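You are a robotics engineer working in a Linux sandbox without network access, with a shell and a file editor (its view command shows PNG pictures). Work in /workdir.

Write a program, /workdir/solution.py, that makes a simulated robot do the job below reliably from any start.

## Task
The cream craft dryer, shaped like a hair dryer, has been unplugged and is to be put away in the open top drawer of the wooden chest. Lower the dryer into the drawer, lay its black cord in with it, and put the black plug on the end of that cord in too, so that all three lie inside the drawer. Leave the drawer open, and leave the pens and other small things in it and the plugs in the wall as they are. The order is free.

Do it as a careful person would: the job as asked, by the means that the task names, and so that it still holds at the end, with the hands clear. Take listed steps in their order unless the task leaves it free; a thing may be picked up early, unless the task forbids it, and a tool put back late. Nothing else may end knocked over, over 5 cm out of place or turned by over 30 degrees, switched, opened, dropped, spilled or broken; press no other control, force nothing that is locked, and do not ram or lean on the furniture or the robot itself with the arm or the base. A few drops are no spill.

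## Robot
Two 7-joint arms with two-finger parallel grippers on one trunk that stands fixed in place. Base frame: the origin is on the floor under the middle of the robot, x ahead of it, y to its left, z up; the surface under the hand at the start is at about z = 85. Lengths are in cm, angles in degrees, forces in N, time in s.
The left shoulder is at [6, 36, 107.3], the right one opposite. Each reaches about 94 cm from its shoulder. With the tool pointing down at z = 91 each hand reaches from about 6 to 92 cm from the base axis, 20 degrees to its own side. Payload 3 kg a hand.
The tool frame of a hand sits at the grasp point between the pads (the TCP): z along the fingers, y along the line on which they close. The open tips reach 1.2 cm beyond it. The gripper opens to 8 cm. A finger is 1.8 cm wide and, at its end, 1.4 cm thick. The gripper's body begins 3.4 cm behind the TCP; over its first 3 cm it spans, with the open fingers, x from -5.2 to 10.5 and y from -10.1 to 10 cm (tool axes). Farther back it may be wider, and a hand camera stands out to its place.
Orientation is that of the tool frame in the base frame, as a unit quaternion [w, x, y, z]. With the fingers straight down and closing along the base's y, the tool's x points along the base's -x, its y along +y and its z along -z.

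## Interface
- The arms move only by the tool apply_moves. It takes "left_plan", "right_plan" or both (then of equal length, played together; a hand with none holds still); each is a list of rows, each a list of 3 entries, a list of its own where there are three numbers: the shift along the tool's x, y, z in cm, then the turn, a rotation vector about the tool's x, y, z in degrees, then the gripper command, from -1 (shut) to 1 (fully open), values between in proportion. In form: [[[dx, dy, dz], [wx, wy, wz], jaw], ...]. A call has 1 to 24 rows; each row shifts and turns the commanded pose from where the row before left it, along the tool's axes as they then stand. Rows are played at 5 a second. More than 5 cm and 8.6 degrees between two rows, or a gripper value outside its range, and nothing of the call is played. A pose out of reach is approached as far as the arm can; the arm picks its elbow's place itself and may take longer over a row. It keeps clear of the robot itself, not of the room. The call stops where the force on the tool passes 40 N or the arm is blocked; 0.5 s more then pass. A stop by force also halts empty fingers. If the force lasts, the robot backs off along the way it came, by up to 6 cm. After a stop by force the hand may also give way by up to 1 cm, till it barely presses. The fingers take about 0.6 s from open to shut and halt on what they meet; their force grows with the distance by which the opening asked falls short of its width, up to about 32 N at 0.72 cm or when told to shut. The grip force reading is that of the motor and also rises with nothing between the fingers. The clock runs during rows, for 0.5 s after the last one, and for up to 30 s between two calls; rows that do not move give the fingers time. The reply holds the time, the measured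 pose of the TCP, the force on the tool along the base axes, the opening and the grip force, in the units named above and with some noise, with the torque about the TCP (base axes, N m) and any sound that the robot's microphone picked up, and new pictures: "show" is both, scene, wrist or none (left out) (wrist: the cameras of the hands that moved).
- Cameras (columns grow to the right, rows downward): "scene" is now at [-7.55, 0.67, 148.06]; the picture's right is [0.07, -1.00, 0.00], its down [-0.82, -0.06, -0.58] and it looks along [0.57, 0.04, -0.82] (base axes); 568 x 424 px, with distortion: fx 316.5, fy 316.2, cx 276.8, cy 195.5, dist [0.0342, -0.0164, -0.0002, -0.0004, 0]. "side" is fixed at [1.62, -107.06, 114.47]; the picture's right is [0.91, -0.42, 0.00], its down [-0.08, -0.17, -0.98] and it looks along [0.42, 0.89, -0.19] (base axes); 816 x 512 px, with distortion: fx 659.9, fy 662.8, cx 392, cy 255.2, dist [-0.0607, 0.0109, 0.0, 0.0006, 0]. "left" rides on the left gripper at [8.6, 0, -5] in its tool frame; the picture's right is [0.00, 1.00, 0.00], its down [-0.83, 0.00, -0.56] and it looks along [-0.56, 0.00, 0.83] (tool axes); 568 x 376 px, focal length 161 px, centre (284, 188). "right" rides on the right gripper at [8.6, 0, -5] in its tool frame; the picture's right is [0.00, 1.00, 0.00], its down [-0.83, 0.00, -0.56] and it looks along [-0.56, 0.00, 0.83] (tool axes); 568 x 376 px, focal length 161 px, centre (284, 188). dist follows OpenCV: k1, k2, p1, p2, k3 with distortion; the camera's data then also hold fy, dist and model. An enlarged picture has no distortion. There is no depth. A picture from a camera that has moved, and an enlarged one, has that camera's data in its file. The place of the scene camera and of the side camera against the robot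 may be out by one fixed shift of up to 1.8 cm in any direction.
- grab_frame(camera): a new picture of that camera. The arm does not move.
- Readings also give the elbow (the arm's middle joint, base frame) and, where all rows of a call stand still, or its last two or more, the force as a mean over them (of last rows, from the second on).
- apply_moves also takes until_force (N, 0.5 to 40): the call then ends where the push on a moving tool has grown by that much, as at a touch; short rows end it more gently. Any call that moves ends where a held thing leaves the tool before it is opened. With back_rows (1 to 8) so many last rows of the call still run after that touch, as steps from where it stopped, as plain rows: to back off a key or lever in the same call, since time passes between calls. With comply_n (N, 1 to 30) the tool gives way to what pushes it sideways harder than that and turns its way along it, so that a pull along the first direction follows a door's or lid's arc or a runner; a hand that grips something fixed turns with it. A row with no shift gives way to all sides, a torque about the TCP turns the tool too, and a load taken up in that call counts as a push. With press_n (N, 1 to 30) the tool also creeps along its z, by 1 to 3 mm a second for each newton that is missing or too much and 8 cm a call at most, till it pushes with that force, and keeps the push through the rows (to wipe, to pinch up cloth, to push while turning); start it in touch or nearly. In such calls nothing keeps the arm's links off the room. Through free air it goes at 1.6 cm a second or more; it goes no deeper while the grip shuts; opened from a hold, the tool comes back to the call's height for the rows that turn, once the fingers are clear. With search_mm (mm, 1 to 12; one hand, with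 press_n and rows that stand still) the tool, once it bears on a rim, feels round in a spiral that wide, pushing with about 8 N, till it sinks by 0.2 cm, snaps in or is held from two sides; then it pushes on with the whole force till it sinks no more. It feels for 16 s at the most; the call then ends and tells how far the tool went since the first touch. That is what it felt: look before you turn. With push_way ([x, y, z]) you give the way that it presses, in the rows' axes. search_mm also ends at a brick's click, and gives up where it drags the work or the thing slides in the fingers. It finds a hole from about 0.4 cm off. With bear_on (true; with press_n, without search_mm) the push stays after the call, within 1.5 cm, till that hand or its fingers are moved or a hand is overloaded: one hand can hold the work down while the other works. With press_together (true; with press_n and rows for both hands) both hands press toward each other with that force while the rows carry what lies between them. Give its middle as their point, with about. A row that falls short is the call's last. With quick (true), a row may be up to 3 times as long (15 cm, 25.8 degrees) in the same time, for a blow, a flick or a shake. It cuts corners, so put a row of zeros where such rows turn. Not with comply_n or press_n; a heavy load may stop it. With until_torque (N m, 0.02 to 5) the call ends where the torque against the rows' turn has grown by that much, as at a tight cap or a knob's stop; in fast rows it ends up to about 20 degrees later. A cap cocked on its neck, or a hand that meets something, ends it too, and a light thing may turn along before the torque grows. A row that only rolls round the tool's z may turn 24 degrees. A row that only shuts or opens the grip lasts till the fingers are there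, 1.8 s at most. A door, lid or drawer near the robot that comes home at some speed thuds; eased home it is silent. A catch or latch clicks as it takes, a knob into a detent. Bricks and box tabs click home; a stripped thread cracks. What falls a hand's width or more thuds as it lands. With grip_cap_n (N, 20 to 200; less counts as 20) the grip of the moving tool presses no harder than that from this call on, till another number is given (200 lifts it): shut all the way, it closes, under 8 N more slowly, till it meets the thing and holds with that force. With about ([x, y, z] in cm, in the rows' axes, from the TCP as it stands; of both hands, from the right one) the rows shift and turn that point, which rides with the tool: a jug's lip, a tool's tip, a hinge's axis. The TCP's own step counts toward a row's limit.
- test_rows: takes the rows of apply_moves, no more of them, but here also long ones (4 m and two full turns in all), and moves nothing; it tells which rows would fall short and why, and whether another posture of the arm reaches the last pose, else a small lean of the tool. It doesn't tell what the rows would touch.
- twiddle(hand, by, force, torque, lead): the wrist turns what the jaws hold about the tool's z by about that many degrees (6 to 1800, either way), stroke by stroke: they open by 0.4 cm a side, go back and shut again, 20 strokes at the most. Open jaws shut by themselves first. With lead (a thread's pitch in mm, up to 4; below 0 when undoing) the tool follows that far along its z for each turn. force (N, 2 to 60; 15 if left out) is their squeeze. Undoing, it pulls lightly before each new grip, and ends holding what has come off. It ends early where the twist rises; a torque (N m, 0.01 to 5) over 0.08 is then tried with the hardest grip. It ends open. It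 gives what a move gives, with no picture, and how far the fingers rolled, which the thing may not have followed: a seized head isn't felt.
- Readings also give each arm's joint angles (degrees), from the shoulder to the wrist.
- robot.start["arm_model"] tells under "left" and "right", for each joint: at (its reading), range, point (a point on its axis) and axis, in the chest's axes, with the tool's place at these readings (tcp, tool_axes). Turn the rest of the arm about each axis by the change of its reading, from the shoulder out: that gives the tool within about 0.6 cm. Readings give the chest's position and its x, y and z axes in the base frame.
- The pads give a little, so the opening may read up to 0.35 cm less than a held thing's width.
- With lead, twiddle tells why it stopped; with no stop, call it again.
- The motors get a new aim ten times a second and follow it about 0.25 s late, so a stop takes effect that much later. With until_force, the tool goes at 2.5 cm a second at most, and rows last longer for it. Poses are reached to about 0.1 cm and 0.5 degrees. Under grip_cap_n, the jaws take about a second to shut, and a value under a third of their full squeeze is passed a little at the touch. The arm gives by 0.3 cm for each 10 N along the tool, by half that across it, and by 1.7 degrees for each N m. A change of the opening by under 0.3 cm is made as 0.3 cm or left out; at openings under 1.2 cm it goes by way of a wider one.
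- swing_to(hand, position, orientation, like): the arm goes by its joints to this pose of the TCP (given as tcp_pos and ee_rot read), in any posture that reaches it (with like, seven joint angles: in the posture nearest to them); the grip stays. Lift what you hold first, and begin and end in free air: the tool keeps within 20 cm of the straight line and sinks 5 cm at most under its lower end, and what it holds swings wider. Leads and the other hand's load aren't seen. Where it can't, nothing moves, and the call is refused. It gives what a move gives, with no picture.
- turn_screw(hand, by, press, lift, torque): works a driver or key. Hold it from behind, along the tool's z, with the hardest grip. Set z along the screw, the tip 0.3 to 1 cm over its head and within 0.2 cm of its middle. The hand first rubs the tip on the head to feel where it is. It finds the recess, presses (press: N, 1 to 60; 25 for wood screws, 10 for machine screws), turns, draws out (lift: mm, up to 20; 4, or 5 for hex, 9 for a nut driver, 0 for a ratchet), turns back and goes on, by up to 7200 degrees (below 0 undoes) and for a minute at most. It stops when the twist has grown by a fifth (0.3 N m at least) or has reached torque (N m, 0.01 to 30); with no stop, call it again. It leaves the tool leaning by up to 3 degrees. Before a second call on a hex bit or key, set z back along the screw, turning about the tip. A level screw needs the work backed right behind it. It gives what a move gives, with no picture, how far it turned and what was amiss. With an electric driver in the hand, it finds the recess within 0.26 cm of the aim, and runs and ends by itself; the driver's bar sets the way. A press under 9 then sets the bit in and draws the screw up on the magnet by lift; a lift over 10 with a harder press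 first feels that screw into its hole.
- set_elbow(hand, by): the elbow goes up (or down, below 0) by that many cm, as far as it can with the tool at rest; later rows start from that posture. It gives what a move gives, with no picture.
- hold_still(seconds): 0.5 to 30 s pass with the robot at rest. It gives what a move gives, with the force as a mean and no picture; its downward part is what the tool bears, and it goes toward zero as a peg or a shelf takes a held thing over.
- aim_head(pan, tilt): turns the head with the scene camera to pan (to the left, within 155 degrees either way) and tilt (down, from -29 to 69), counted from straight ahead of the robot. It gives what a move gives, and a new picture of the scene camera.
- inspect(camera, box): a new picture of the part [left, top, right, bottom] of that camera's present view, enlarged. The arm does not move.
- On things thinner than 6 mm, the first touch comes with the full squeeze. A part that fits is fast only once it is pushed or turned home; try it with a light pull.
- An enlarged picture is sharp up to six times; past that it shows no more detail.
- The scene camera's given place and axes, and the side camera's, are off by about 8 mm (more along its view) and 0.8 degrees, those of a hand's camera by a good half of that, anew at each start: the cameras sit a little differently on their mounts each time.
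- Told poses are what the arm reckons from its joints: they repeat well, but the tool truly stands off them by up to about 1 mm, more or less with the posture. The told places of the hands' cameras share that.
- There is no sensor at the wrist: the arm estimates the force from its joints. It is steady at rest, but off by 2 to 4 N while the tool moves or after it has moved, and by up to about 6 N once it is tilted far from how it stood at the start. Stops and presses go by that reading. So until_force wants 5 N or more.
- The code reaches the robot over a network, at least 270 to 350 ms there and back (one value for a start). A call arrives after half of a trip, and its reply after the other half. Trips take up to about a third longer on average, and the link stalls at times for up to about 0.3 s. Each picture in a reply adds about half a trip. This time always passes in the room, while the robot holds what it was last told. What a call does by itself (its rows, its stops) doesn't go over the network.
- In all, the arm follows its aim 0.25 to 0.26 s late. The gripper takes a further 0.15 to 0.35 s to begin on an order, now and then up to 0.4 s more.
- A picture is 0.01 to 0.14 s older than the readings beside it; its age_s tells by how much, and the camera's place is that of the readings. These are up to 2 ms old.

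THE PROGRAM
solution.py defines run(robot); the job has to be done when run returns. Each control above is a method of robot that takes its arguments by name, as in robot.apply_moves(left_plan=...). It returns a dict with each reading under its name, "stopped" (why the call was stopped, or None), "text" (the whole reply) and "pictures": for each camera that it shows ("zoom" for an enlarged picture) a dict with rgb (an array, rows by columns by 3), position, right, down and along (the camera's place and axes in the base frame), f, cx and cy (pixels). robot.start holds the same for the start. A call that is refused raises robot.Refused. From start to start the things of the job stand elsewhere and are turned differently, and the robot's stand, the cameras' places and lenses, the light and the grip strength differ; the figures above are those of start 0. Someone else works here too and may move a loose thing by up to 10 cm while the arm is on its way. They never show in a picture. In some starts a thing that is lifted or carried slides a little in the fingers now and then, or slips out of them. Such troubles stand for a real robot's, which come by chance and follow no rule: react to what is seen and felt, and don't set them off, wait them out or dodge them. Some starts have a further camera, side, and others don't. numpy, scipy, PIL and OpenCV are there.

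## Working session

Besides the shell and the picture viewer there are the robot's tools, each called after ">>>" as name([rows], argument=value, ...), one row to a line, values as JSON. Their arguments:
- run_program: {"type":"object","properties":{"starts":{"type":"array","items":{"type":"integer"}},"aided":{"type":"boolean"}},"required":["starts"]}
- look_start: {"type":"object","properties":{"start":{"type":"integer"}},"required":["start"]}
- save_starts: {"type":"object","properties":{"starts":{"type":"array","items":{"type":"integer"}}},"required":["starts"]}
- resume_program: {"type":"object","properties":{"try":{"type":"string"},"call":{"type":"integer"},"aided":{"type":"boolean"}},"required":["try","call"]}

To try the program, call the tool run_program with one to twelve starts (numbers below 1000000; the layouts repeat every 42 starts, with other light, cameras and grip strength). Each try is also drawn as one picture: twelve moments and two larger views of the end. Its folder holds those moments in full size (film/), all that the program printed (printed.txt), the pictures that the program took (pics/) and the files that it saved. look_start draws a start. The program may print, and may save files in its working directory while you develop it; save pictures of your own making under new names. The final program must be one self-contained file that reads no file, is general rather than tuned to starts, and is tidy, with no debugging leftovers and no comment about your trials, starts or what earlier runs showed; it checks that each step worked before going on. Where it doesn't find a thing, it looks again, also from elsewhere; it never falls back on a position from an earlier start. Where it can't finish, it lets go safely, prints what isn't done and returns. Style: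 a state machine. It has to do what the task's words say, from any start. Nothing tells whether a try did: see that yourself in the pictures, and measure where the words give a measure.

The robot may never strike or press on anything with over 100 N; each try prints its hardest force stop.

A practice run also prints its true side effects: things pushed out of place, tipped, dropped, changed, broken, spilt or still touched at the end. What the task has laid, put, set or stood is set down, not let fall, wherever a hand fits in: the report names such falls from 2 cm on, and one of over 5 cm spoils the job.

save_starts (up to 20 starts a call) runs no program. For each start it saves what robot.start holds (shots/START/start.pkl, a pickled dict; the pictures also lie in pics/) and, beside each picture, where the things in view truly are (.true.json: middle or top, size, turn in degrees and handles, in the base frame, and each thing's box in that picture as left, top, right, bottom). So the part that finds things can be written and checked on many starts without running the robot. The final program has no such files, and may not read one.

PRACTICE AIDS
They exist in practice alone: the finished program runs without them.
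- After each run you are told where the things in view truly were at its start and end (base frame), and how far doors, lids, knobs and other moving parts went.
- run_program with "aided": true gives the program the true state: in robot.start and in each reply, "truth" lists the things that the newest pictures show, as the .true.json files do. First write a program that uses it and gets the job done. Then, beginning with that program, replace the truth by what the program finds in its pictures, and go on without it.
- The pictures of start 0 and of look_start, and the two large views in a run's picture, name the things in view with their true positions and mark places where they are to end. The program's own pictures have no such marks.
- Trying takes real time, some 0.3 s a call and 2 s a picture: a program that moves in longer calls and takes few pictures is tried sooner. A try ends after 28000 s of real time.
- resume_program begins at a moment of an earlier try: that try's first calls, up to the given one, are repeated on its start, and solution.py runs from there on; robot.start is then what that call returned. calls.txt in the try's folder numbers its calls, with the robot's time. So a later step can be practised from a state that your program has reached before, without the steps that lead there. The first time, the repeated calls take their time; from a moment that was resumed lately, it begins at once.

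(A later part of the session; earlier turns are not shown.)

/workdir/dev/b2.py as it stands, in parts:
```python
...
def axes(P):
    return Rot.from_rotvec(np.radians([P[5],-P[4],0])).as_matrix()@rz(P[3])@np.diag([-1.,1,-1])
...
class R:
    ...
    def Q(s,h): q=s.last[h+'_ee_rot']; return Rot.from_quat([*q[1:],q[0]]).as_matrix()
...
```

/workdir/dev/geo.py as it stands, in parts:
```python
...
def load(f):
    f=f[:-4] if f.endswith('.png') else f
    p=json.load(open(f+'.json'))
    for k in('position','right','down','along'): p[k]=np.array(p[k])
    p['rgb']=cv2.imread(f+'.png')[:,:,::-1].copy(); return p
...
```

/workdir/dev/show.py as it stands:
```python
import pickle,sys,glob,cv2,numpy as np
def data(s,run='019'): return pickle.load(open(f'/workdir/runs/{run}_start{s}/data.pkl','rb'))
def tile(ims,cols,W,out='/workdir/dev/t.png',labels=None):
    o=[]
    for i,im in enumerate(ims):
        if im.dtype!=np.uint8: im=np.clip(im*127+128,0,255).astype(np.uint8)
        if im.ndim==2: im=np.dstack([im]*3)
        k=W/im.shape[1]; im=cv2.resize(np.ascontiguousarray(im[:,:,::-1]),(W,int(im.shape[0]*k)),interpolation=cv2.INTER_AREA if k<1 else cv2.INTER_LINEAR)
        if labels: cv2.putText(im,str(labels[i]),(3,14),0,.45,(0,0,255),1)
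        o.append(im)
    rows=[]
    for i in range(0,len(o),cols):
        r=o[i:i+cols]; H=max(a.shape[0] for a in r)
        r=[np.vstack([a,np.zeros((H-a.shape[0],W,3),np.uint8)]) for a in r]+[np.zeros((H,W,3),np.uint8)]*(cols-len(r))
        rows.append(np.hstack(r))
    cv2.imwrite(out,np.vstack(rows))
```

View /workdir/dev/t.png

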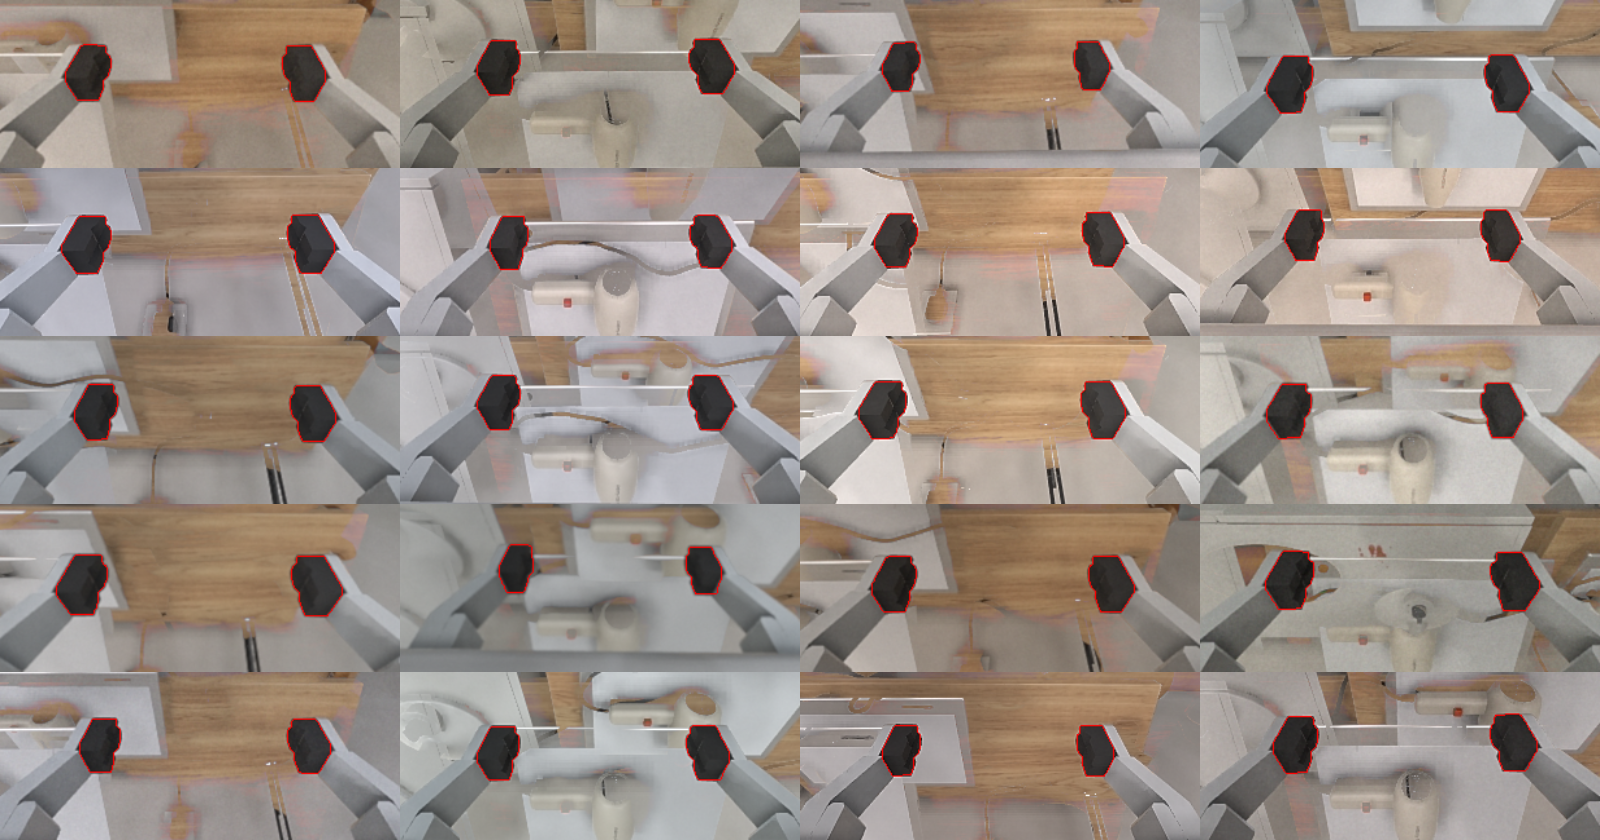

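```bash
cd /workdir/dev; cat > pads2.py <<'EOF'
from show import *
from scipy.spatial.transform import Rotation as Rot
R=[]
for s in range(40):
    d=pickle.load(open(f'/workdir/shots/{s}/start.pkl','rb'))
    for h in('left','right'):
        p=d['pictures'][h]; q=d[h+'_ee_rot']; Q=Rot.from_quat([*q[1:],q[0]]).as_matrix()
        v=cv2.GaussianBlur(p['rgb'].max(2).astype(np.float32),(0,0),.8); out=[]
        for x0,x1 in((160,250),(318,408)):
            w=v[215:305,x0:x1]; lo=np.percentile(w,4); hi=np.median(w)
            m=(w<(lo+hi)/2).astype(np.uint8); m=cv2.morphologyEx(m,cv2.MORPH_OPEN,np.ones((9,9),np.uint8))
            n,l,st,c=cv2.connectedComponentsWithStats(m); k=1+st[1:,4].argmax()
            out+=[(c[k][0]+x0+.5-p['cx'])/p['f'],(c[k][1]+215.5-p['cy'])/p['f'],st[k,4]/p['f']**2]
        R.append(out)
        if s<8: print(s,h,p['f'],p['cx'],p['cy'],p.get('dist'),(Q.T@(p['position']-d[h+'_tcp_pos'])).round(2),(Q.T@p['along']).round(3),np.round(out,3))
R=np.array(R); ok=(abs(R[:,2]/R[:,5]-1)<.12); print(ok.sum(),np.mean(R[ok],0),R[ok].std(0),(R[ok,3]-R[ok,0]).std())
EOF
python3 pads2.py
```

```text
0 left 161.3 284.0 188.0 None [ 8.56  0.07 -5.12] [-0.562 -0.003  0.827] [-0.495  0.5    0.045  0.419  0.431  0.092]
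0 right 161.3 284.0 188.0 None [ 8.62  0.04 -5.03] [-0.561 -0.002  0.828] [-0.544  0.512  0.049  0.507  0.518  0.049]
1 left 161.3 284.0 188.0 None [ 8.58  0.03 -5.09] [-0.563 -0.002  0.827] [-0.492  0.419  0.038  0.47   0.423  0.037]
1 right 161.3 284.0 188.0 None [ 8.63  0.05 -5.02] [-0.562 -0.003  0.827] [-0.492  0.431  0.038  0.454  0.423  0.037]
2 left 161.3 284.0 188.0 None [ 8.52  0.01 -5.14] [-0.562  0.     0.827] [-0.517  0.483  0.046  0.41   0.464  0.09 ]
2 right 161.3 284.0 188.0 None [ 8.61  0.03 -5.04] [-0.562 -0.     0.827] [-0.485  0.538  0.044  0.522  0.535  0.043]
3 left 161.3 284.0 188.0 None [ 8.58 -0.06 -5.08] [-0.563  0.001  0.827] [-0.5    0.427  0.044  0.509  0.428  0.043]
3 right 161.3 284.0 188.0 None [ 8.59  0.03 -5.  ] [-0.564  0.     0.826] [-0.487  0.439  0.045  0.531  0.441  0.044]
4 left 161.3 284.0 188.0 None [ 8.52 -0.06 -5.11] [-0.563  0.     0.827] [-0.534  0.455  0.047  0.435  0.456  0.07 ]
4 right 161.3 284.0 188.0 None [ 8.56  0.01 -5.02] [-0.562  0.001  0.827] [-0.482  0.427  0.043  0.533  0.422  0.045]
5 left 161.3 284.0 188.0 None [ 8.62 -0.06 -5.11] [-0.561  0.     0.828] [-0.473  0.423  0.033  0.37   0.447  0.059]
5 right 161.3 284.0 188.0 None [ 8.55  0.02 -5.02] [-0.562  0.001  0.827] [-0.522  0.508  0.047  0.509  0.504  0.047]
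6 left 161.3 284.0 188.0 None [ 8.66 -0.08 -5.12] [-0.562  0.001  0.827] [-0.539  0.472  0.05   0.434  0.395  0.108]
6 right 161.3 284.0 188.0 None [ 8.62 -0.04 -5.01] [-0.562  0.002  0.827] [-0.433  0.46   0.038  0.529  0.458  0.041]
7 left 161.3 284.0 188.0 None [ 8.61  0.06 -5.1 ] [-0.562 -0.001  0.827] [-0.458  0.462  0.036  0.397  0.386  0.086]
7 right 161.3 284.0 188.0 None [ 8.65  0.01 -5.  ] [-0.563 -0.001  0.827] [-0.512  0.487  0.04   0.466  0.494  0.041]
45 [-0.49065685  0.45850334  0.04222512  0.50102921  0.4590229   0.04243608] [0.03656256 0.03912596 0.00566898 0.04118209 0.03970518 0.00613283] 0.056580657081862676
```

```bash
cd /workdir/dev; cat > p1.py <<'EOF'
"""Put the craft dryer, its cord and its plug away in the open top drawer of the chest.

The left hand takes the plug and the right hand the dryer. They draw the cord out between
them, lower all three into the drawer together and set them down by touch, clear of the pens.
Things are found by fitting their outlines to the pictures. Lengths are in cm, angles in degrees.
"""
from itertools import product

import cv2
import numpy as np
from scipy.optimize import minimize
from scipy.spatial.transform import Rotation

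# ---------------------------------------------------------------- geometry

UP = np.array([0.0, 0.0, 1.0])


def unit(vector):
    return vector / np.linalg.norm(vector)


def turn(x=0.0, y=0.0, z=0.0):
    """Rotation matrix of a rotation vector."""
    return cv2.Rodrigues(np.radians([x, y, z]))[0]


def heading(vector):
    return np.degrees(np.arctan2(vector[1], vector[0]))


def box(xs, ys, zs):
    return np.array(list(product(xs, ys, zs)), float)


def rings(axis, centre, profile, sides=16):
    """Points on a body of revolution; profile lists (place along the axis, radius)."""
    angles = np.linspace(0, 2 * np.pi, sides, endpoint=False)
    points = [(at, r * np.cos(a), r * np.sin(a)) for at, r in profile for a in angles]
    return np.roll(points, axis, axis=1) + centre


def rounded_box(half, radius):
    bulge = np.array([unit(np.array(p)) for p in product((0, 1.0), repeat=3) if any(p)])
    corner = np.array(half) - radius + radius * bulge
    return np.vstack([corner * signs for signs in product((-1, 1), repeat=3)])


class Frame:
    """Place and axes of a thing in the base frame."""

    def __init__(self, origin, axes):
        self.origin, self.axes = np.array(origin, float), axes

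    def out(self, points):
        return np.asarray(points, float) @ self.axes.T + self.origin

    def into(self, points):
        return (np.asarray(points, float) - self.origin) @ self.axes

    def moved(self, step):
        """This frame shifted by step[:3] and turned about its origin by step[3:]."""
        return Frame(self.origin + step[:3], turn(*step[3:]) @ self.axes)


# ---------------------------------------------------------------- shapes, as lists of convex parts

# Chest: origin at the middle of the top's front edge, x into the chest, y to the left.
TOP_HEIGHT = 85.0
TOP_DEPTH, TOP_HALF_WIDTH, TOP_THICKNESS = 48.0, 45.0, 2.5
FLOOR, RIM, RAIL = -21.4, -12.4, -6.5
DRAWER_HALF_WIDTH, DRAWER_LENGTH, FRONT_THICKNESS = 39.3, 40.4, 2.7
TOP = [box((0, TOP_DEPTH), (-TOP_HALF_WIDTH, TOP_HALF_WIDTH), (-TOP_THICKNESS, 0))]
FRONT_EDGE = box((-FRONT_THICKNESS, -0.9), (-43.8, 43.8), (RAIL, -TOP_THICKNESS))

# Dryer: origin at the thickest part of the barrel, x towards the nozzle, the handle along -y.
BARREL_RADIUS = 3.7
DRYER = [rings(0, (0, 0, 0), [(-7.2, 2.6), (-6.3, 3.2), (-3.5, 3.7), (0, 3.6), (7.8, 2.0)]),
         rounded_box((1.7, 6.0, 1.4), 0.9) + (-3.4, -8.0, -1.2)]
GRILLE = rings(0, (0, 0, 0), [(-7.2, 2.4)])

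# Plug: origin at the middle of the block, the cord's sleeve along -y, the pins along -z.
PLUG = [rounded_box((1.8, 2.0, 1.2), 0.5), rings(1, (0, 0, 0), [(-2.0, 0.55), (-3.6, 0.55)], 8)]

# Lamp: origin under the middle of the foot, the shade towards -x.
LAMP = [rings(2, (0, 0, 0), [(0, 8.5), (2, 8.5)]), rings(2, (-22, 0, 0), [(27, 7.0), (39, 3.5)])]

# Gripper, in the tool frame.
PADS = np.array([[0, -4.55, 0.2], [0, 4.55, 0.2]])
PALM = box((-3.2, 3.0), (-10, 10), (-4.5, -3.2))


def finger(side, opening):
    inner = opening / 2 - 0.3
    return np.vstack([box((-1.2, 1.2), side * np.array([inner, inner + 2.0]), (-1.2, 1.5)),
                      box((-1.2, 1.5), side * np.array([inner + 1.0, inner + 3.3]), (-3.4,))])


# ---------------------------------------------------------------- pictures

def ramp(value, width):
    return np.clip(value / width, -1, 1).astype(np.float32)


def disc(radius):
    size = 2 * int(round(radius)) + 1
    return cv2.getStructuringElement(cv2.MORPH_ELLIPSE, (size, size))


class View:
    """A picture with its pinhole camera. Colour maps run from -1 (no) over 0 (hidden) to 1 (yes)."""

    def __init__(self, picture, correction=0.0, hidden=(), whole=None):
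        lens = np.array([[picture["f"], 0, picture["cx"] - 0.5],
                         [0, picture.get("fy", picture["f"]), picture["cy"] - 0.5], [0, 0, 1]])
        rgb = picture["rgb"]
        if picture.get("dist") is not None:
            rgb = cv2.undistort(rgb, lens, np.array(picture["dist"], float))
        self.focal, self.shape = picture["f"], rgb.shape[:2]
        self.eye = np.array(picture["position"]) + correction
        self.matrix = lens @ np.array([picture["right"], picture["down"], picture["along"]])
        self.correction, self.hidden = correction, list(hidden)
        self.seen = (1 - self.outline(self.hidden)) * (rgb.max(axis=2) > 0)
        self.rgb = cv2.GaussianBlur(rgb.astype(np.float32) + 1, (0, 0), 0.7)
        self.bright = self.rgb.max(axis=2)
        smooth = cv2.GaussianBlur(self.rgb, (0, 0), 0.9)
        warmth = np.log(smooth[..., 0] / smooth[..., 2])
        self.white = whole.white if whole else np.percentile(self.bright, 80)
        self.cast = whole.cast if whole else self.commonest(warmth[self.bright > 0.8 * self.white])
        self.warmth = warmth - self.cast

    @staticmethod
    def commonest(values):
        counts, edges = np.histogram(values, bins=55, range=(-0.3, 0.25))
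        return edges[np.convolve(counts, [1, 2, 3, 2, 1], "same").argmax()] + 0.005

    def depth(self, points):
        return (points - self.eye) @ self.matrix[2]

    def project(self, points):
        scaled = (points - self.eye) @ self.matrix.T
        return scaled[..., :2] / np.maximum(scaled[..., 2:], 0.3)

    def ray(self, pixel):
        return unit(np.linalg.solve(self.matrix, [*pixel, 1.0]))

    def outline(self, parts):
        mask = np.zeros(self.shape, np.uint8)
        for part in parts:
            pixels = np.clip(self.project(part), -4000, 4000)
            cv2.fillConvexPoly(mask, cv2.convexHull((pixels * 16).astype(np.int32)), 1, shift=4)
        return mask

    def sample(self, colour_map, points):
        pixels = self.project(points).astype(np.float32)
        return cv2.remap(colour_map, pixels[..., 0], pixels[..., 1], cv2.INTER_LINEAR)

    def wood(self):
        return ramp(self.warmth - 0.22, 0.08) * self.seen

    def black(self):
        return ramp(0.45 - self.bright / self.white, 0.08) * self.seen

    def cream(self):
        tinted = np.minimum(ramp(self.warmth - 0.055, 0.025), ramp(0.24 - self.warmth, 0.04))
        return tinted * (self.bright > 0.45 * self.white) * self.seen


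def cover(view, colour_map, parts):
    """Sum of a colour map over the outline of some parts, and the area of that outline."""
    mask = view.outline(parts)
    area = cv2.countNonZero(mask)
    return cv2.mean(colour_map, mask)[0] * area, area


def climb(score, start, steps, tries=300):
    """Local maximum of a score, as (value, place)."""
    start = np.array(start, float)
    simplex = np.vstack([start, start + np.diag(steps)])
    found = minimize(lambda x: -score(x), start, method="Nelder-Mead",
                     options={"initial_simplex": simplex, "maxfev": tries, "xatol": 0.02, "fatol": np.inf})
    return -found.fun, found.x


def pad_correction(pictures, tool):
    """True minus told place of a hand's camera, in tool axes, from where it shows the open pads."""
    view = View(dict(pictures[-1], rgb=np.max([p["rgb"] for p in pictures], axis=0)))
    solid = cv2.morphologyEx((view.black() > 0).astype(np.uint8), cv2.MORPH_OPEN, disc(4))
    _, _, stats, centres = cv2.connectedComponentsWithStats(solid)
    centres = centres[(stats[:, 4] > 600) & (stats[:, 4] < 1800)]
    if len(centres) < 2:
        return np.zeros(3)
    across, aims = [], []
    for pad in tool.out(PADS):
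        ray = view.ray(centres[np.linalg.norm(centres - view.project(pad), axis=1).argmin()])
        across.append(np.eye(3) - np.outer(ray, ray))
        aims.append(across[-1] @ pad)
    eye = np.linalg.lstsq(sum(across), sum(aims), rcond=None)[0]
    correction = (eye - view.eye) @ tool.axes
    return correction if np.linalg.norm(correction) < 2.5 else np.zeros(3)
EOF
cat > t0.py <<'EOF'
from show import *
exec(open('p1.py').read())
S=(4,5,6,9,13,16,19,26,30,33)
def tool(o,h): q=o[h+'_ee_rot']; return Frame(o[h+'_tcp_pos'],Rotation.from_quat([*q[1:],q[0]]).as_matrix())
class Run:
    def __init__(s,n):
        s.D=D=data(n); s.n=n; s.O=D['O']
        s.c={h:pad_correction([D['start']['pictures'][h],D['over']['pictures'][h]],tool(D['over'],h)) for h in('left','right')}
        s.T={t['name']:t for k in D if isinstance(D[k],dict) for t in D[k].get('truth',[])}
        s.chest=Frame(s.O+[55,10,85],np.eye(3)); s.dryer=Frame(s.O+[77.2,-10,90.9],np.eye(3))
    def view(s,k,h,z=None):
        o=s.D[k]
        if h=='scene': v=View(o['pictures'][h])
        else:
            t=tool(o,h); v=View(o['pictures'][h],t.axes@s.c[h],[t.out(p) for p in(PALM,finger(1,8),finger(-1,8))])
        if z: v=View(s.D[z]['pictures']['zoom'],v.correction,v.hidden,v)
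        return v
def draw(v,parts,im=None,col=(255,0,0)):
    im=(v.rgb-1).clip(0,255).astype(np.uint8) if im is None else im
    for p in parts:
        cv2.polylines(im,[cv2.convexHull((np.clip(v.project(p),-4000,4000)*16).astype(np.int32))],True,col,1,shift=4)
    return im
if __name__=='__main__':
    ims=[]
    for n in S:
        r=Run(n); print(n,{h:c.round(2) for h,c in r.c.items()})
        if n in(5,19,33):
            v=r.view('over','left'); im=draw(v,[r.chest.out(p) for p in TOP+[FRONT_EDGE+[-26,0,0]]]); ims+=[draw(v,v.hidden,im,(0,255,0))]
            v=r.view('dryerB','right'); ims+=[draw(v,[r.dryer.out(p) for p in DRYER+[GRILLE]]),v.cream()]
    tile(ims,3,568)
EOF
python3 t0.py
```

```text
4 {'left': array([-0.28,  0.23,  0.27]), 'right': array([-0.38, -0.26, -0.06])}
5 {'left': array([ 0.5 ,  0.24, -0.58]), 'right': array([0.04, 0.09, 0.49])}
6 {'left': array([-0.6 ,  0.07,  0.48]), 'right': array([ 0.3 , -0.43, -0.16])}
9 {'left': array([-0.01,  0.01, -0.01]), 'right': array([ 0.34, -0.1 , -0.5 ])}
13 {'left': array([-0.28, -0.23,  0.36]), 'right': array([-0.4 , -0.2 , -0.07])}
16 {'left': array([-0.47,  0.31,  0.37]), 'right': array([-0.09,  0.19,  0.15])}
19 {'left': array([-0.8 , -0.03,  0.78]), 'right': array([ 0.6 , -0.45, -0.82])}
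26 {'left': array([-0.22, -0.07,  0.4 ]), 'right': array([-0.53, -0.05,  0.42])}
30 {'left': array([ 0.04, -0.19,  0.11]), 'right': array([ 0.26, -0.16,  0.22])}
33 {'left': array([ 0.82,  0.11, -0.18]), 'right': array([-0.42, -0.22,  0.21])}
```

View /workdir/dev/t.png

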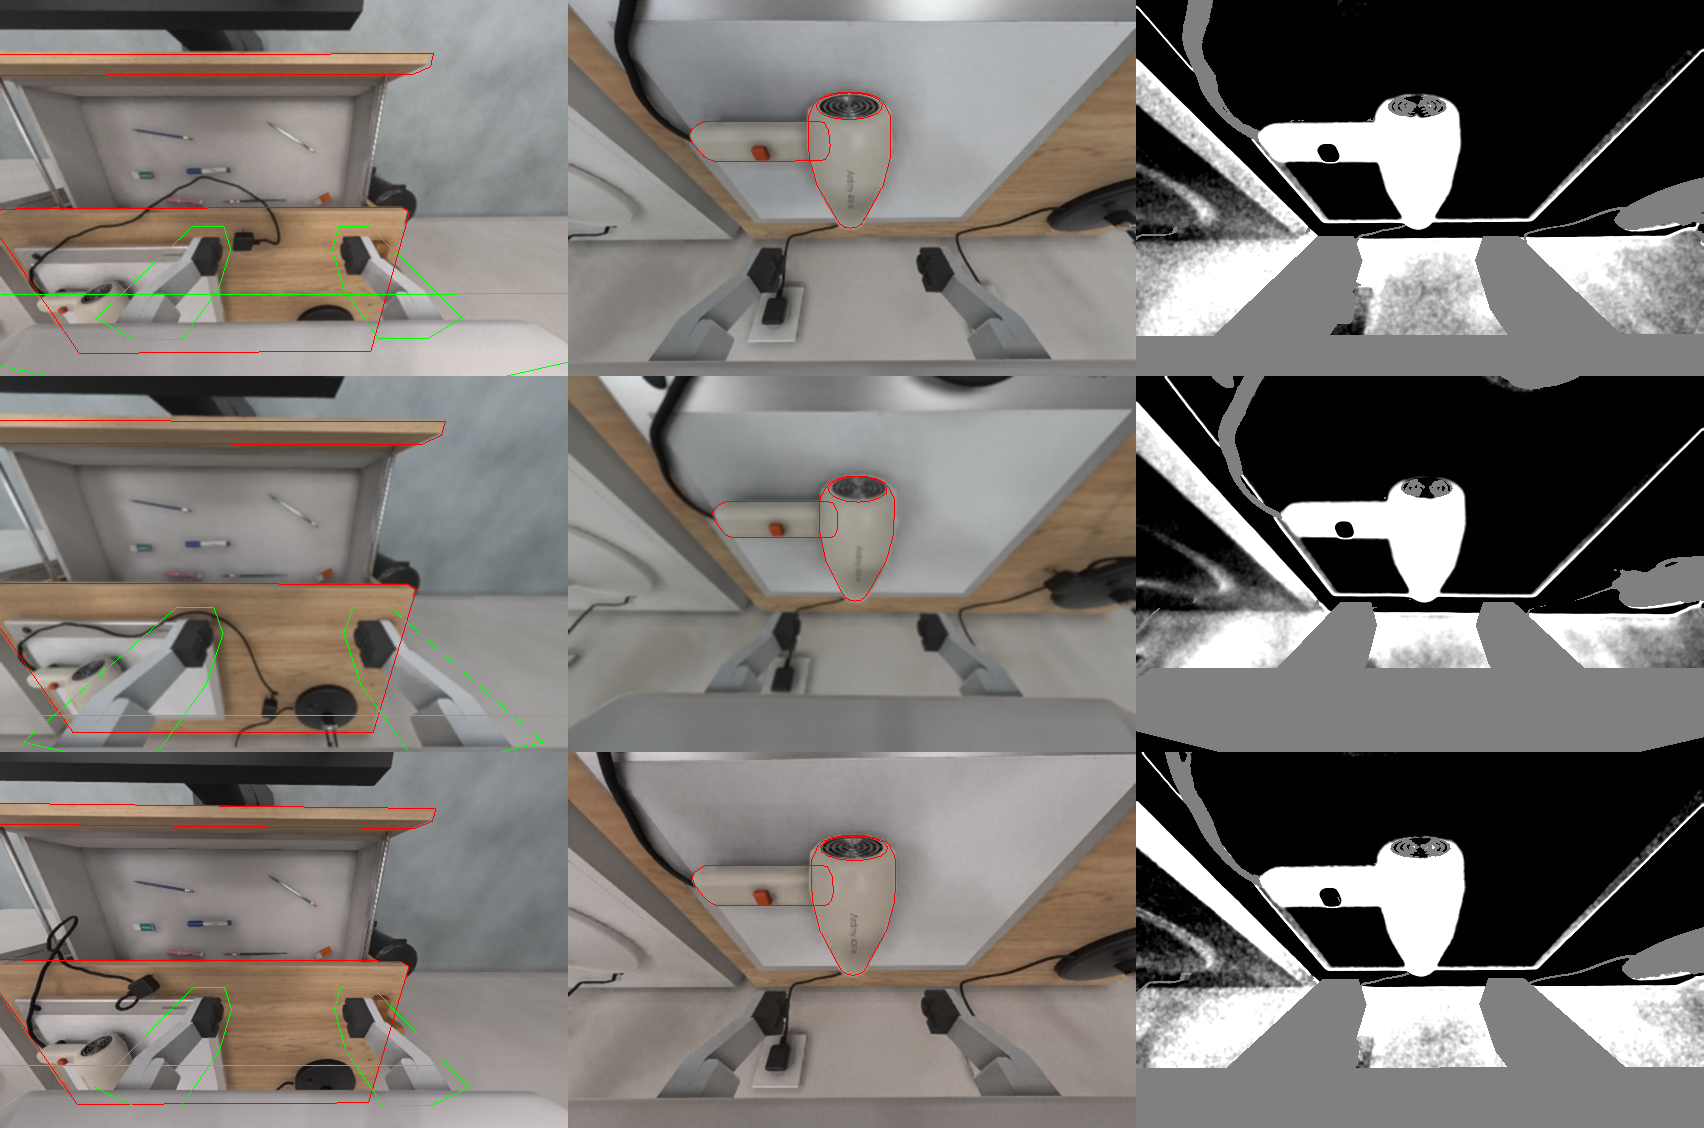

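```bash
cd /workdir/dev; sed -i 's/^PALM = .*/PALM = box((-3.2, 2.7), (-10, 10), (-8, -3.4))/' p1.py; cat > p2.py <<'EOF'


# ---------------------------------------------------------------- finding things

def grid(xs, ys, z, step):
    x, y = np.meshgrid(np.arange(*xs, step), np.arange(*ys, step), indexing="ij")
    return np.dstack([x, y, np.full(x.shape, float(z))])


def peak(scores, points):
    index = np.unravel_index(scores.argmax(), scores.shape)
    return scores[index], points[index]


def disc_mean(image, radius):
    kernel = disc(radius).astype(np.float32)
    return cv2.filter2D(image, -1, kernel / kernel.sum())


def settle(evidence, parts, starts, free, penalty=lambda frame: 0.0):
    """Fit a shape to (view, colour map) pairs from several starting frames.

    free gives the first step in x, y, z and the three turns; 0 holds that one fixed.
    Returns the best frame and how well the colour fills its outline, from -1 to 1.
    """
    free = np.array(free, float)
    scales = [(view.depth(starts[0].origin) / view.focal) ** 2 for view, _ in evidence]

    def covers(frame):
        placed = [frame.out(part) for part in parts]
        return np.dot(scales, [cover(view, colours, placed) for view, colours in evidence])

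    def improve(frame, size, tries):
        basis = np.diag(free * size)[free > 0]

        def score(x):
            moved = frame.moved(x @ basis)
            return covers(moved)[0] / len(evidence) - penalty(moved)

        value, x = climb(score, len(basis), tries)
        return value, frame.moved(x @ basis)

    for keep, size, tries in ((8, 1.0, 70), (3, 0.6, 200), (1, 0.3, 300)):
        ranked = sorted((improve(frame, size, tries) for frame in starts), key=lambda pair: -pair[0])
        starts = [frame for _, frame in ranked[:keep]]
    total, area = covers(starts[0])
    return starts[0], total / max(area, 1e-6)


def find_chest(view):
    """The chest's top, as the slab that covers most wood."""
    points = grid((20, 140), (-110, 110), TOP_HEIGHT, 1.0)
    wood = view.wood()
    share = cv2.blur(view.sample(wood, points), (int(2 * TOP_HALF_WIDTH), int(TOP_DEPTH)))
    middle = peak(share, points)[1]
    starts = [Frame(middle - turn(z=yaw)[:, 0] * TOP_DEPTH / 2, turn(z=yaw)) for yaw in (-15, 0, 15)]
    chest, fill = settle([(view, wood)], TOP, starts, (3, 3, 0, 0, 0, 5))
    return chest if fill > 0.1 else None


def refine_chest(views, chest):
    """The chest's frame and how far the drawer stands out, from views over the drawer."""
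    evidence = [(view, view.wood()) for view in views]

    def score(frame, opening):
        parts = [frame.out(part) for part in TOP + [FRONT_EDGE - (opening, 0, 0)]]
        return sum(cover(view, wood, parts)[0] for view, wood in evidence)

    opening = max(np.arange(12.0, 42.0), key=lambda guess: score(chest, guess))
    for size in (1.5, 0.5):
        basis = np.eye(6)[[0, 1, 5]] * size
        x = climb(lambda x: score(chest.moved(x[:3] @ basis), opening + x[3] * size), 4, 200)[1]
        chest, opening = chest.moved(x[:3] @ basis), opening + x[3] * size
    return chest, opening


def find_lamp(view, chest):
    points = chest.out(grid((0, TOP_DEPTH), (-TOP_HALF_WIDTH, TOP_HALF_WIDTH), 1, 0.5))
    black = view.black()
    strength, foot = peak(disc_mean(view.sample(black, points), 14), points)
    if strength < 0.5:
        return None
    starts = [Frame(foot - UP, turn(z=yaw)) for yaw in range(0, 360, 30)]
    return settle([(view, black)], LAMP, starts, (1, 1, 0, 0, 0, 10))[0]


def find_dryer(view, points, near):
    """The dryer with its barrel about at one of the given points; near views also give its tilt."""
    cream = view.cream()
    strength, spot = peak(disc_mean(view.sample(cream, points), 6), points)
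    if strength < 0.5:
        return None
    starts = [Frame(spot, turn(z=yaw)) for yaw in range(0, 360, 30)]
    dryer, fill = settle([(view, cream)], DRYER, starts, (2, 2, 0, 0, 0, 12))
    if near:
        cream = cream * (1 - view.outline([dryer.out(GRILLE)]))

        def penalty(frame):
            return 150 * (1 - frame.axes[2, 2]) + 0.2 * (frame.origin[2] - spot[2]) ** 2

        dryer, fill = settle([(view, cream)], DRYER, [dryer], (1, 1, 1, 5, 5, 5), penalty)
    return dryer if fill > 0.55 else None


def plug_spots(view, points, others=()):
    """Places among the given points that look like a black block on a lighter ground, best first."""
    black = view.sample(view.black() * (1 - view.outline(others)), points)
    score = disc_mean(black, 3) - 0.7 * disc_mean(black, 9)
    for _ in range(3):
        strength, spot = peak(score, points)
        if strength > 0.55:
            yield spot
        score[np.linalg.norm(points - spot, axis=2) < 5] = 0


def fit_plug(views, spot):
    """The plug near a spot. It mostly rests with its x axis level, else with that axis upright."""
    def penalty(frame):
        rise = frame.axes[2, 0] ** 2
        return 3 * rise * (1 - rise) + 0.1 * rise + 0.3 * max(abs(frame.origin[2] - spot[2]) - 2, 0) ** 2

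    rests = (turn(x=10), turn(x=60), turn(y=90))
    starts = [Frame(spot, turn(z=yaw) @ rest) for yaw in range(0, 360, 30) for rest in rests]
    evidence = [(view, view.black()) for view in views]
    plug, fill = settle(evidence, PLUG, starts, (0.6, 0.6, 0.6, 15, 15, 15), penalty)
    return plug, fill
EOF
python3 - <<'EOF'
s=open('p1.py').read()
a=s.index('def climb'); b=s.index('def pad_correction')
s=s[:a]+'''def climb(score, count, tries):
    """Local maximum of a score of count numbers that start at 0, as (value, numbers)."""
    options = {"initial_simplex": np.eye(count + 1, count, -1), "maxfev": tries, "xatol": 0.02, "fatol": np.inf}
    found = minimize(lambda x: -score(x), np.zeros(count), method="Nelder-Mead", options=options)
    return -found.fun, found.x


'''+s[b:]
open('p1.py','w').write(s)
s=open('t0.py').read().replace("exec(open('p1.py').read())","exec(open('p1.py').read()+open('p2.py').read())"); open('t0.py','w').write(s)
EOF
cat > t1.py <<'EOF'
from t0 import *
import time
ims=[]
def e(F,G): return (F.origin-G.origin).round(1),round(heading(F.axes[:,0]),1)
for n in S:
    r=Run(n); t=time.time(); v=r.view('scene','scene'); c=find_chest(v)
    c2,op=refine_chest([r.view('over','left'),r.view('over','right')],c)
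    v.eye=v.eye+c2.origin-c.origin
    lamp=find_lamp(v,c2); top=c2.out(grid((-3,40),(-42,42),5,.5)); d=find_dryer(v,top,False)
    sp=list(plug_spots(v,c2.out(grid((-3,44),(-44,44),2.8,.5)),[d.out(p) for p in DRYER]+[lamp.out(p) for p in LAMP]))
    print(n,'chest',*e(c,r.chest),*e(c2,r.chest),round(op,1),'lamp',*e(lamp,Frame(r.O+[91,40,85],None)),'dryer',*e(d,r.dryer),'plug',[(s-r.T['craft dryer plug']['centre']).round(1) for s in sp],round(time.time()-t,1))
    for k in 'ABC':
        w=r.view('dryer'+k,'right'); d2=find_dryer(w,top,True); print('    ',k,*e(d2,r.dryer),Rotation.from_matrix(d2.axes).as_rotvec(degrees=True).round(1)[:2],end='')
    print()
    if n in(13,16,33): ims.append(draw(v,[c2.out(p) for p in TOP]+[d.out(p) for p in DRYER]+[lamp.out(p) for p in LAMP]))
tile(ims,3,568)
EOF
python3 t1.py
```

```text
Traceback (most recent call last):
  File "/workdir/dev/t1.py", line 10, in <module>
    sp=list(plug_spots(v,c2.out(grid((-3,44),(-44,44),2.8,.5)),[d.out(p) for p in DRYER]+[lamp.out(p) for p in LAMP]))
                                                                ^^^^^
AttributeError: 'NoneType' object has no attribute 'out'
```

View /workdir/dev/t.png

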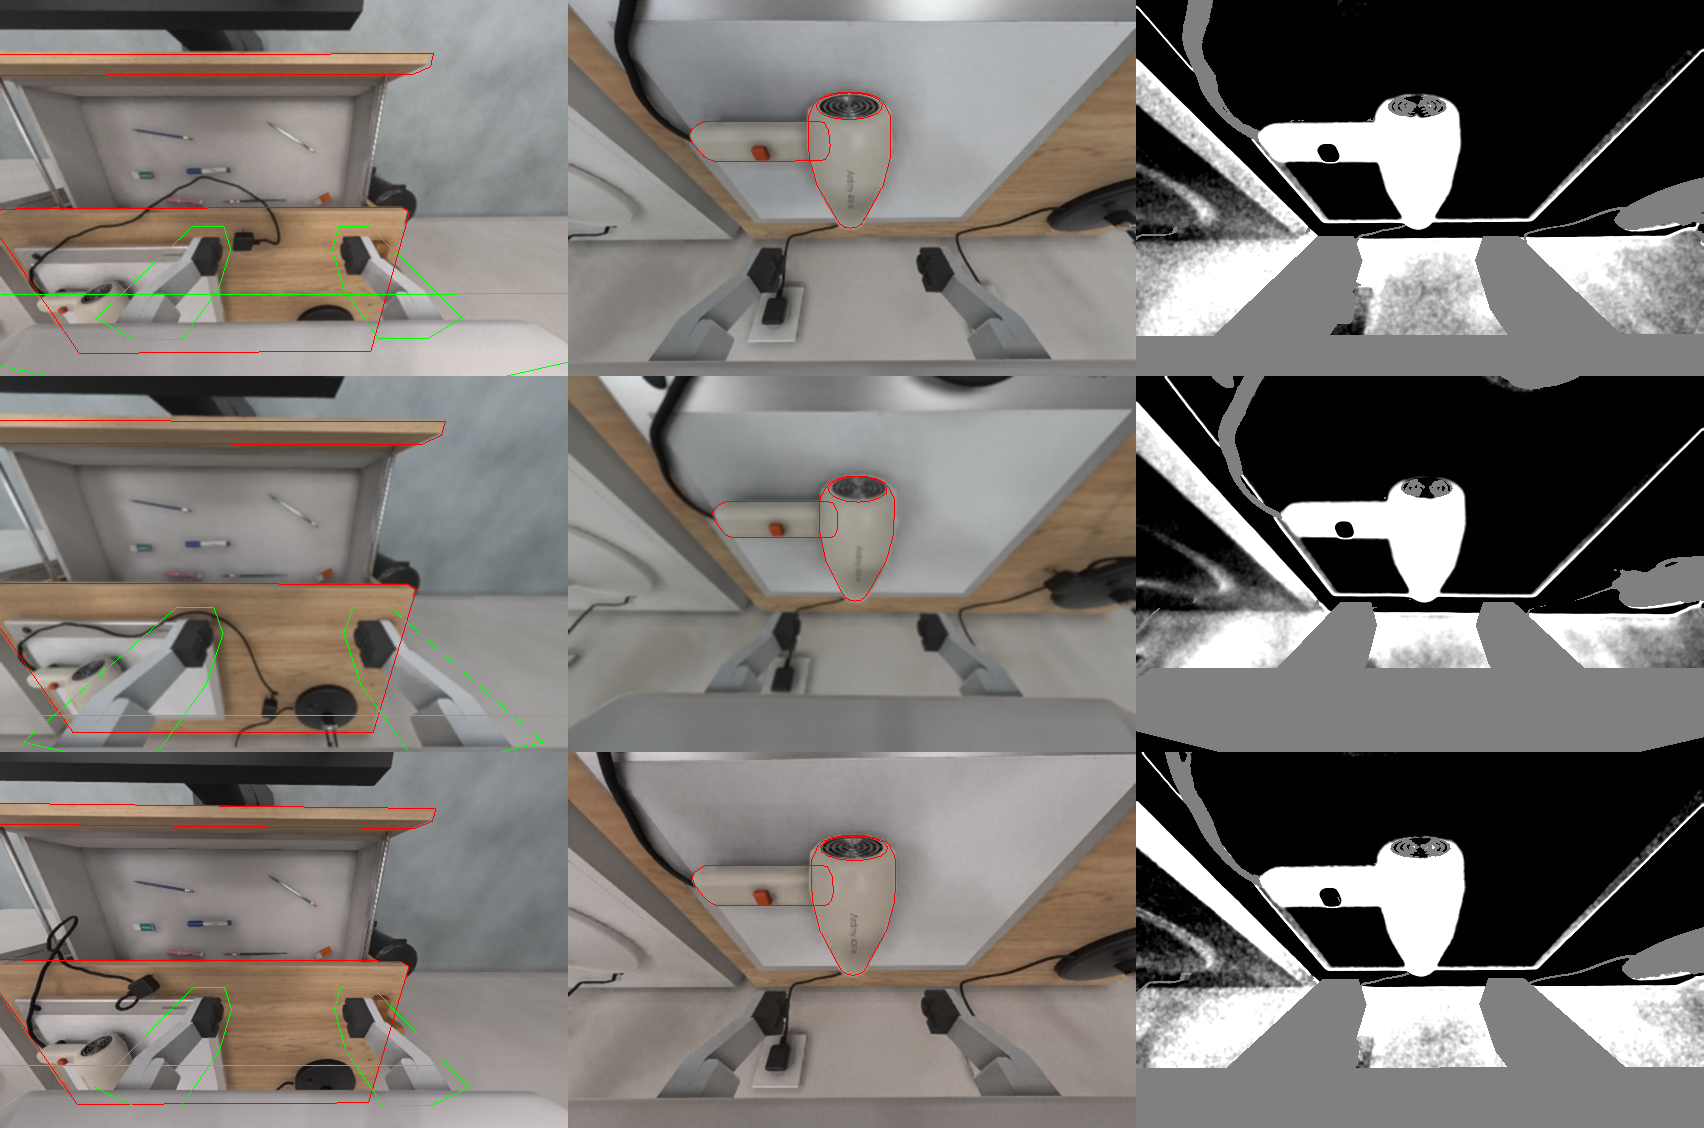

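```bash
cd /workdir/dev; cat > t2.py <<'EOF'
from t0 import *
def med(v,m,parts):
    k=(v.outline(parts)*v.seen)>0
    return np.percentile(m[k],[10,50,90]) if k.sum()>5 else np.zeros(3)*np.nan
np.set_printoptions(precision=2,suppress=True,linewidth=200)
for n in S:
    r=Run(n); C=r.chest
    for k,h in(('scene','scene'),('over','right'),('dryerB','right')):
        v=r.view(k,h)
        if h=='scene': v.eye=v.eye+C.origin-find_chest(v).origin
        W=v.warmth; B=v.bright/v.white
        print(n,k,'cast %.2f white %d'%(v.cast,v.white),'box',med(v,W,[C.out(box((12,34),(-12,-2),(2.2,)))]),'dryer',med(v,W,[r.dryer.out(box((-3,4),(-1.5,1.5),(3,)))]),'floor',med(v,W,[C.out(box((-12,-3),(5,15),(FLOOR,)))]),'wood',med(v,W,[C.out(box((8,20),(22,32),(0,)))]))
EOF
python3 t2.py 2>&1 | grep -v Warn
```

```text
4 scene cast 0.16 white 188 box [-0.05 -0.05 -0.05] dryer [0.06 0.07 0.07] floor [-0.03 -0.03 -0.02] wood [0.39 0.43 0.46]
4 over cast 0.11 white 162 box [-0.03 -0.03 -0.02] dryer [nan nan nan] floor [-0.01  0.    0.01] wood [0.41 0.45 0.48]
4 dryerB cast 0.09 white 165 box [-0.01 -0.01  0.  ] dryer [0.12 0.14 0.16] floor [nan nan nan] wood [nan nan nan]
5 scene cast 0.05 white 175 box [-0.03 -0.03 -0.03] dryer [0.07 0.08 0.09] floor [-0.01 -0.01 -0.  ] wood [0.41 0.44 0.48]
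5 over cast -0.00 white 174 box [-0.02 -0.02 -0.02] dryer [0.08 0.09 0.09] floor [-0.    0.    0.01] wood [0.4  0.44 0.46]
5 dryerB cast -0.02 white 165 box [-0.    0.    0.01] dryer [0.11 0.13 0.14] floor [nan nan nan] wood [nan nan nan]
6 scene cast 0.05 white 208 box [-0.04 -0.04 -0.03] dryer [0.05 0.08 0.08] floor [-0.02 -0.01 -0.01] wood [0.38 0.41 0.44]
6 over cast 0.01 white 191 box [-0.01 -0.01 -0.01] dryer [nan nan nan] floor [0.01 0.01 0.02] wood [0.39 0.42 0.45]
6 dryerB cast 0.01 white 177 box [-0.02 -0.01  0.  ] dryer [0.11 0.11 0.12] floor [nan nan nan] wood [nan nan nan]
9 scene cast 0.10 white 203 box [-0.04 -0.04 -0.03] dryer [0.07 0.08 0.1 ] floor [-0.01 -0.01 -0.  ] wood [0.39 0.42 0.46]
9 over cast 0.12 white 187 box [-0.02 -0.02 -0.01] dryer [nan nan nan] floor [0.01 0.01 0.02] wood [0.4  0.44 0.47]
9 dryerB cast 0.12 white 193 box [-0.01 -0.    0.01] dryer [0.11 0.12 0.14] floor [nan nan nan] wood [nan nan nan]
13 scene cast 0.06 white 177 box [-0.04 -0.04 -0.03] dryer [0.07 0.08 0.08] floor [-0.02 -0.01 -0.01] wood [0.4  0.43 0.47]
13 over cast -0.04 white 182 box [-0.02 -0.01 -0.01] dryer [nan nan nan] floor [0.01 0.01 0.02] wood [0.42 0.45 0.47]
13 dryerB cast -0.05 white 154 box [-0.    0.    0.01] dryer [0.12 0.13 0.14] floor [nan nan nan] wood [nan nan nan]
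16 scene cast 0.12 white 182 box [-0.04 -0.04 -0.04] dryer [0.07 0.07 0.09] floor [-0.03 -0.02 -0.02] wood [0.39 0.43 0.47]
16 over cast 0.05 white 189 box [-0.03 -0.02 -0.02] dryer [0.09 0.09 0.1 ] floor [-0.01 -0.    0.01] wood [0.4  0.44 0.46]
16 dryerB cast 0.04 white 177 box [-0.01  0.    0.01] dryer [0.11 0.12 0.14] floor [nan nan nan] wood [nan nan nan]
19 scene cast 0.02 white 171 box [-0.04 -0.04 -0.03] dryer [0.07 0.08 0.08] floor [-0.01 -0.01 -0.  ] wood [0.41 0.44 0.48]
19 over cast -0.02 white 149 box [0.01 0.01 0.01] dryer [nan nan nan] floor [0.03 0.03 0.03] wood [0.44 0.49 0.5 ]
19 dryerB cast -0.01 white 158 box [-0.01 -0.    0.01] dryer [0.12 0.13 0.13] floor [nan nan nan] wood [nan nan nan]
26 scene cast 0.10 white 159 box [-0.05 -0.05 -0.04] dryer [0.07 0.07 0.12] floor [-0.02 -0.01 -0.01] wood [0.41 0.44 0.48]
26 over cast 0.08 white 147 box [-0.04 -0.03 -0.03] dryer [0.08 0.09 0.09] floor [-0.01  0.    0.01] wood [0.42 0.46 0.49]
26 dryerB cast 0.04 white 149 box [-0.01 -0.    0.01] dryer [0.12 0.14 0.16] floor [nan nan nan] wood [nan nan nan]
30 scene cast 0.08 white 173 box [-0.05 -0.05 -0.05] dryer [0.06 0.07 0.08] floor [-0.03 -0.03 -0.02] wood [0.39 0.42 0.46]
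30 over cast -0.01 white 161 box [-0.02 -0.02 -0.02] dryer [0.09 0.09 0.09] floor [-0.    0.    0.01] wood [0.41 0.45 0.48]
30 dryerB cast -0.04 white 173 box [-0.    0.    0.01] dryer [0.12 0.12 0.14] floor [nan nan nan] wood [nan nan nan]
33 scene cast -0.02 white 165 box [-0.05 -0.05 -0.04] dryer [0.06 0.07 0.08] floor [-0.03 -0.02 -0.02] wood [0.4  0.43 0.47]
33 over cast 0.05 white 157 box [-0.03 -0.02 -0.02] dryer [0.08 0.08 0.09] floor [-0.01 -0.    0.  ] wood [0.41 0.45 0.48]
33 dryerB cast 0.04 white 163 box [-0.01 -0.    0.01] dryer [0.11 0.13 0.15] floor [nan nan nan] wood [nan nan nan]
```

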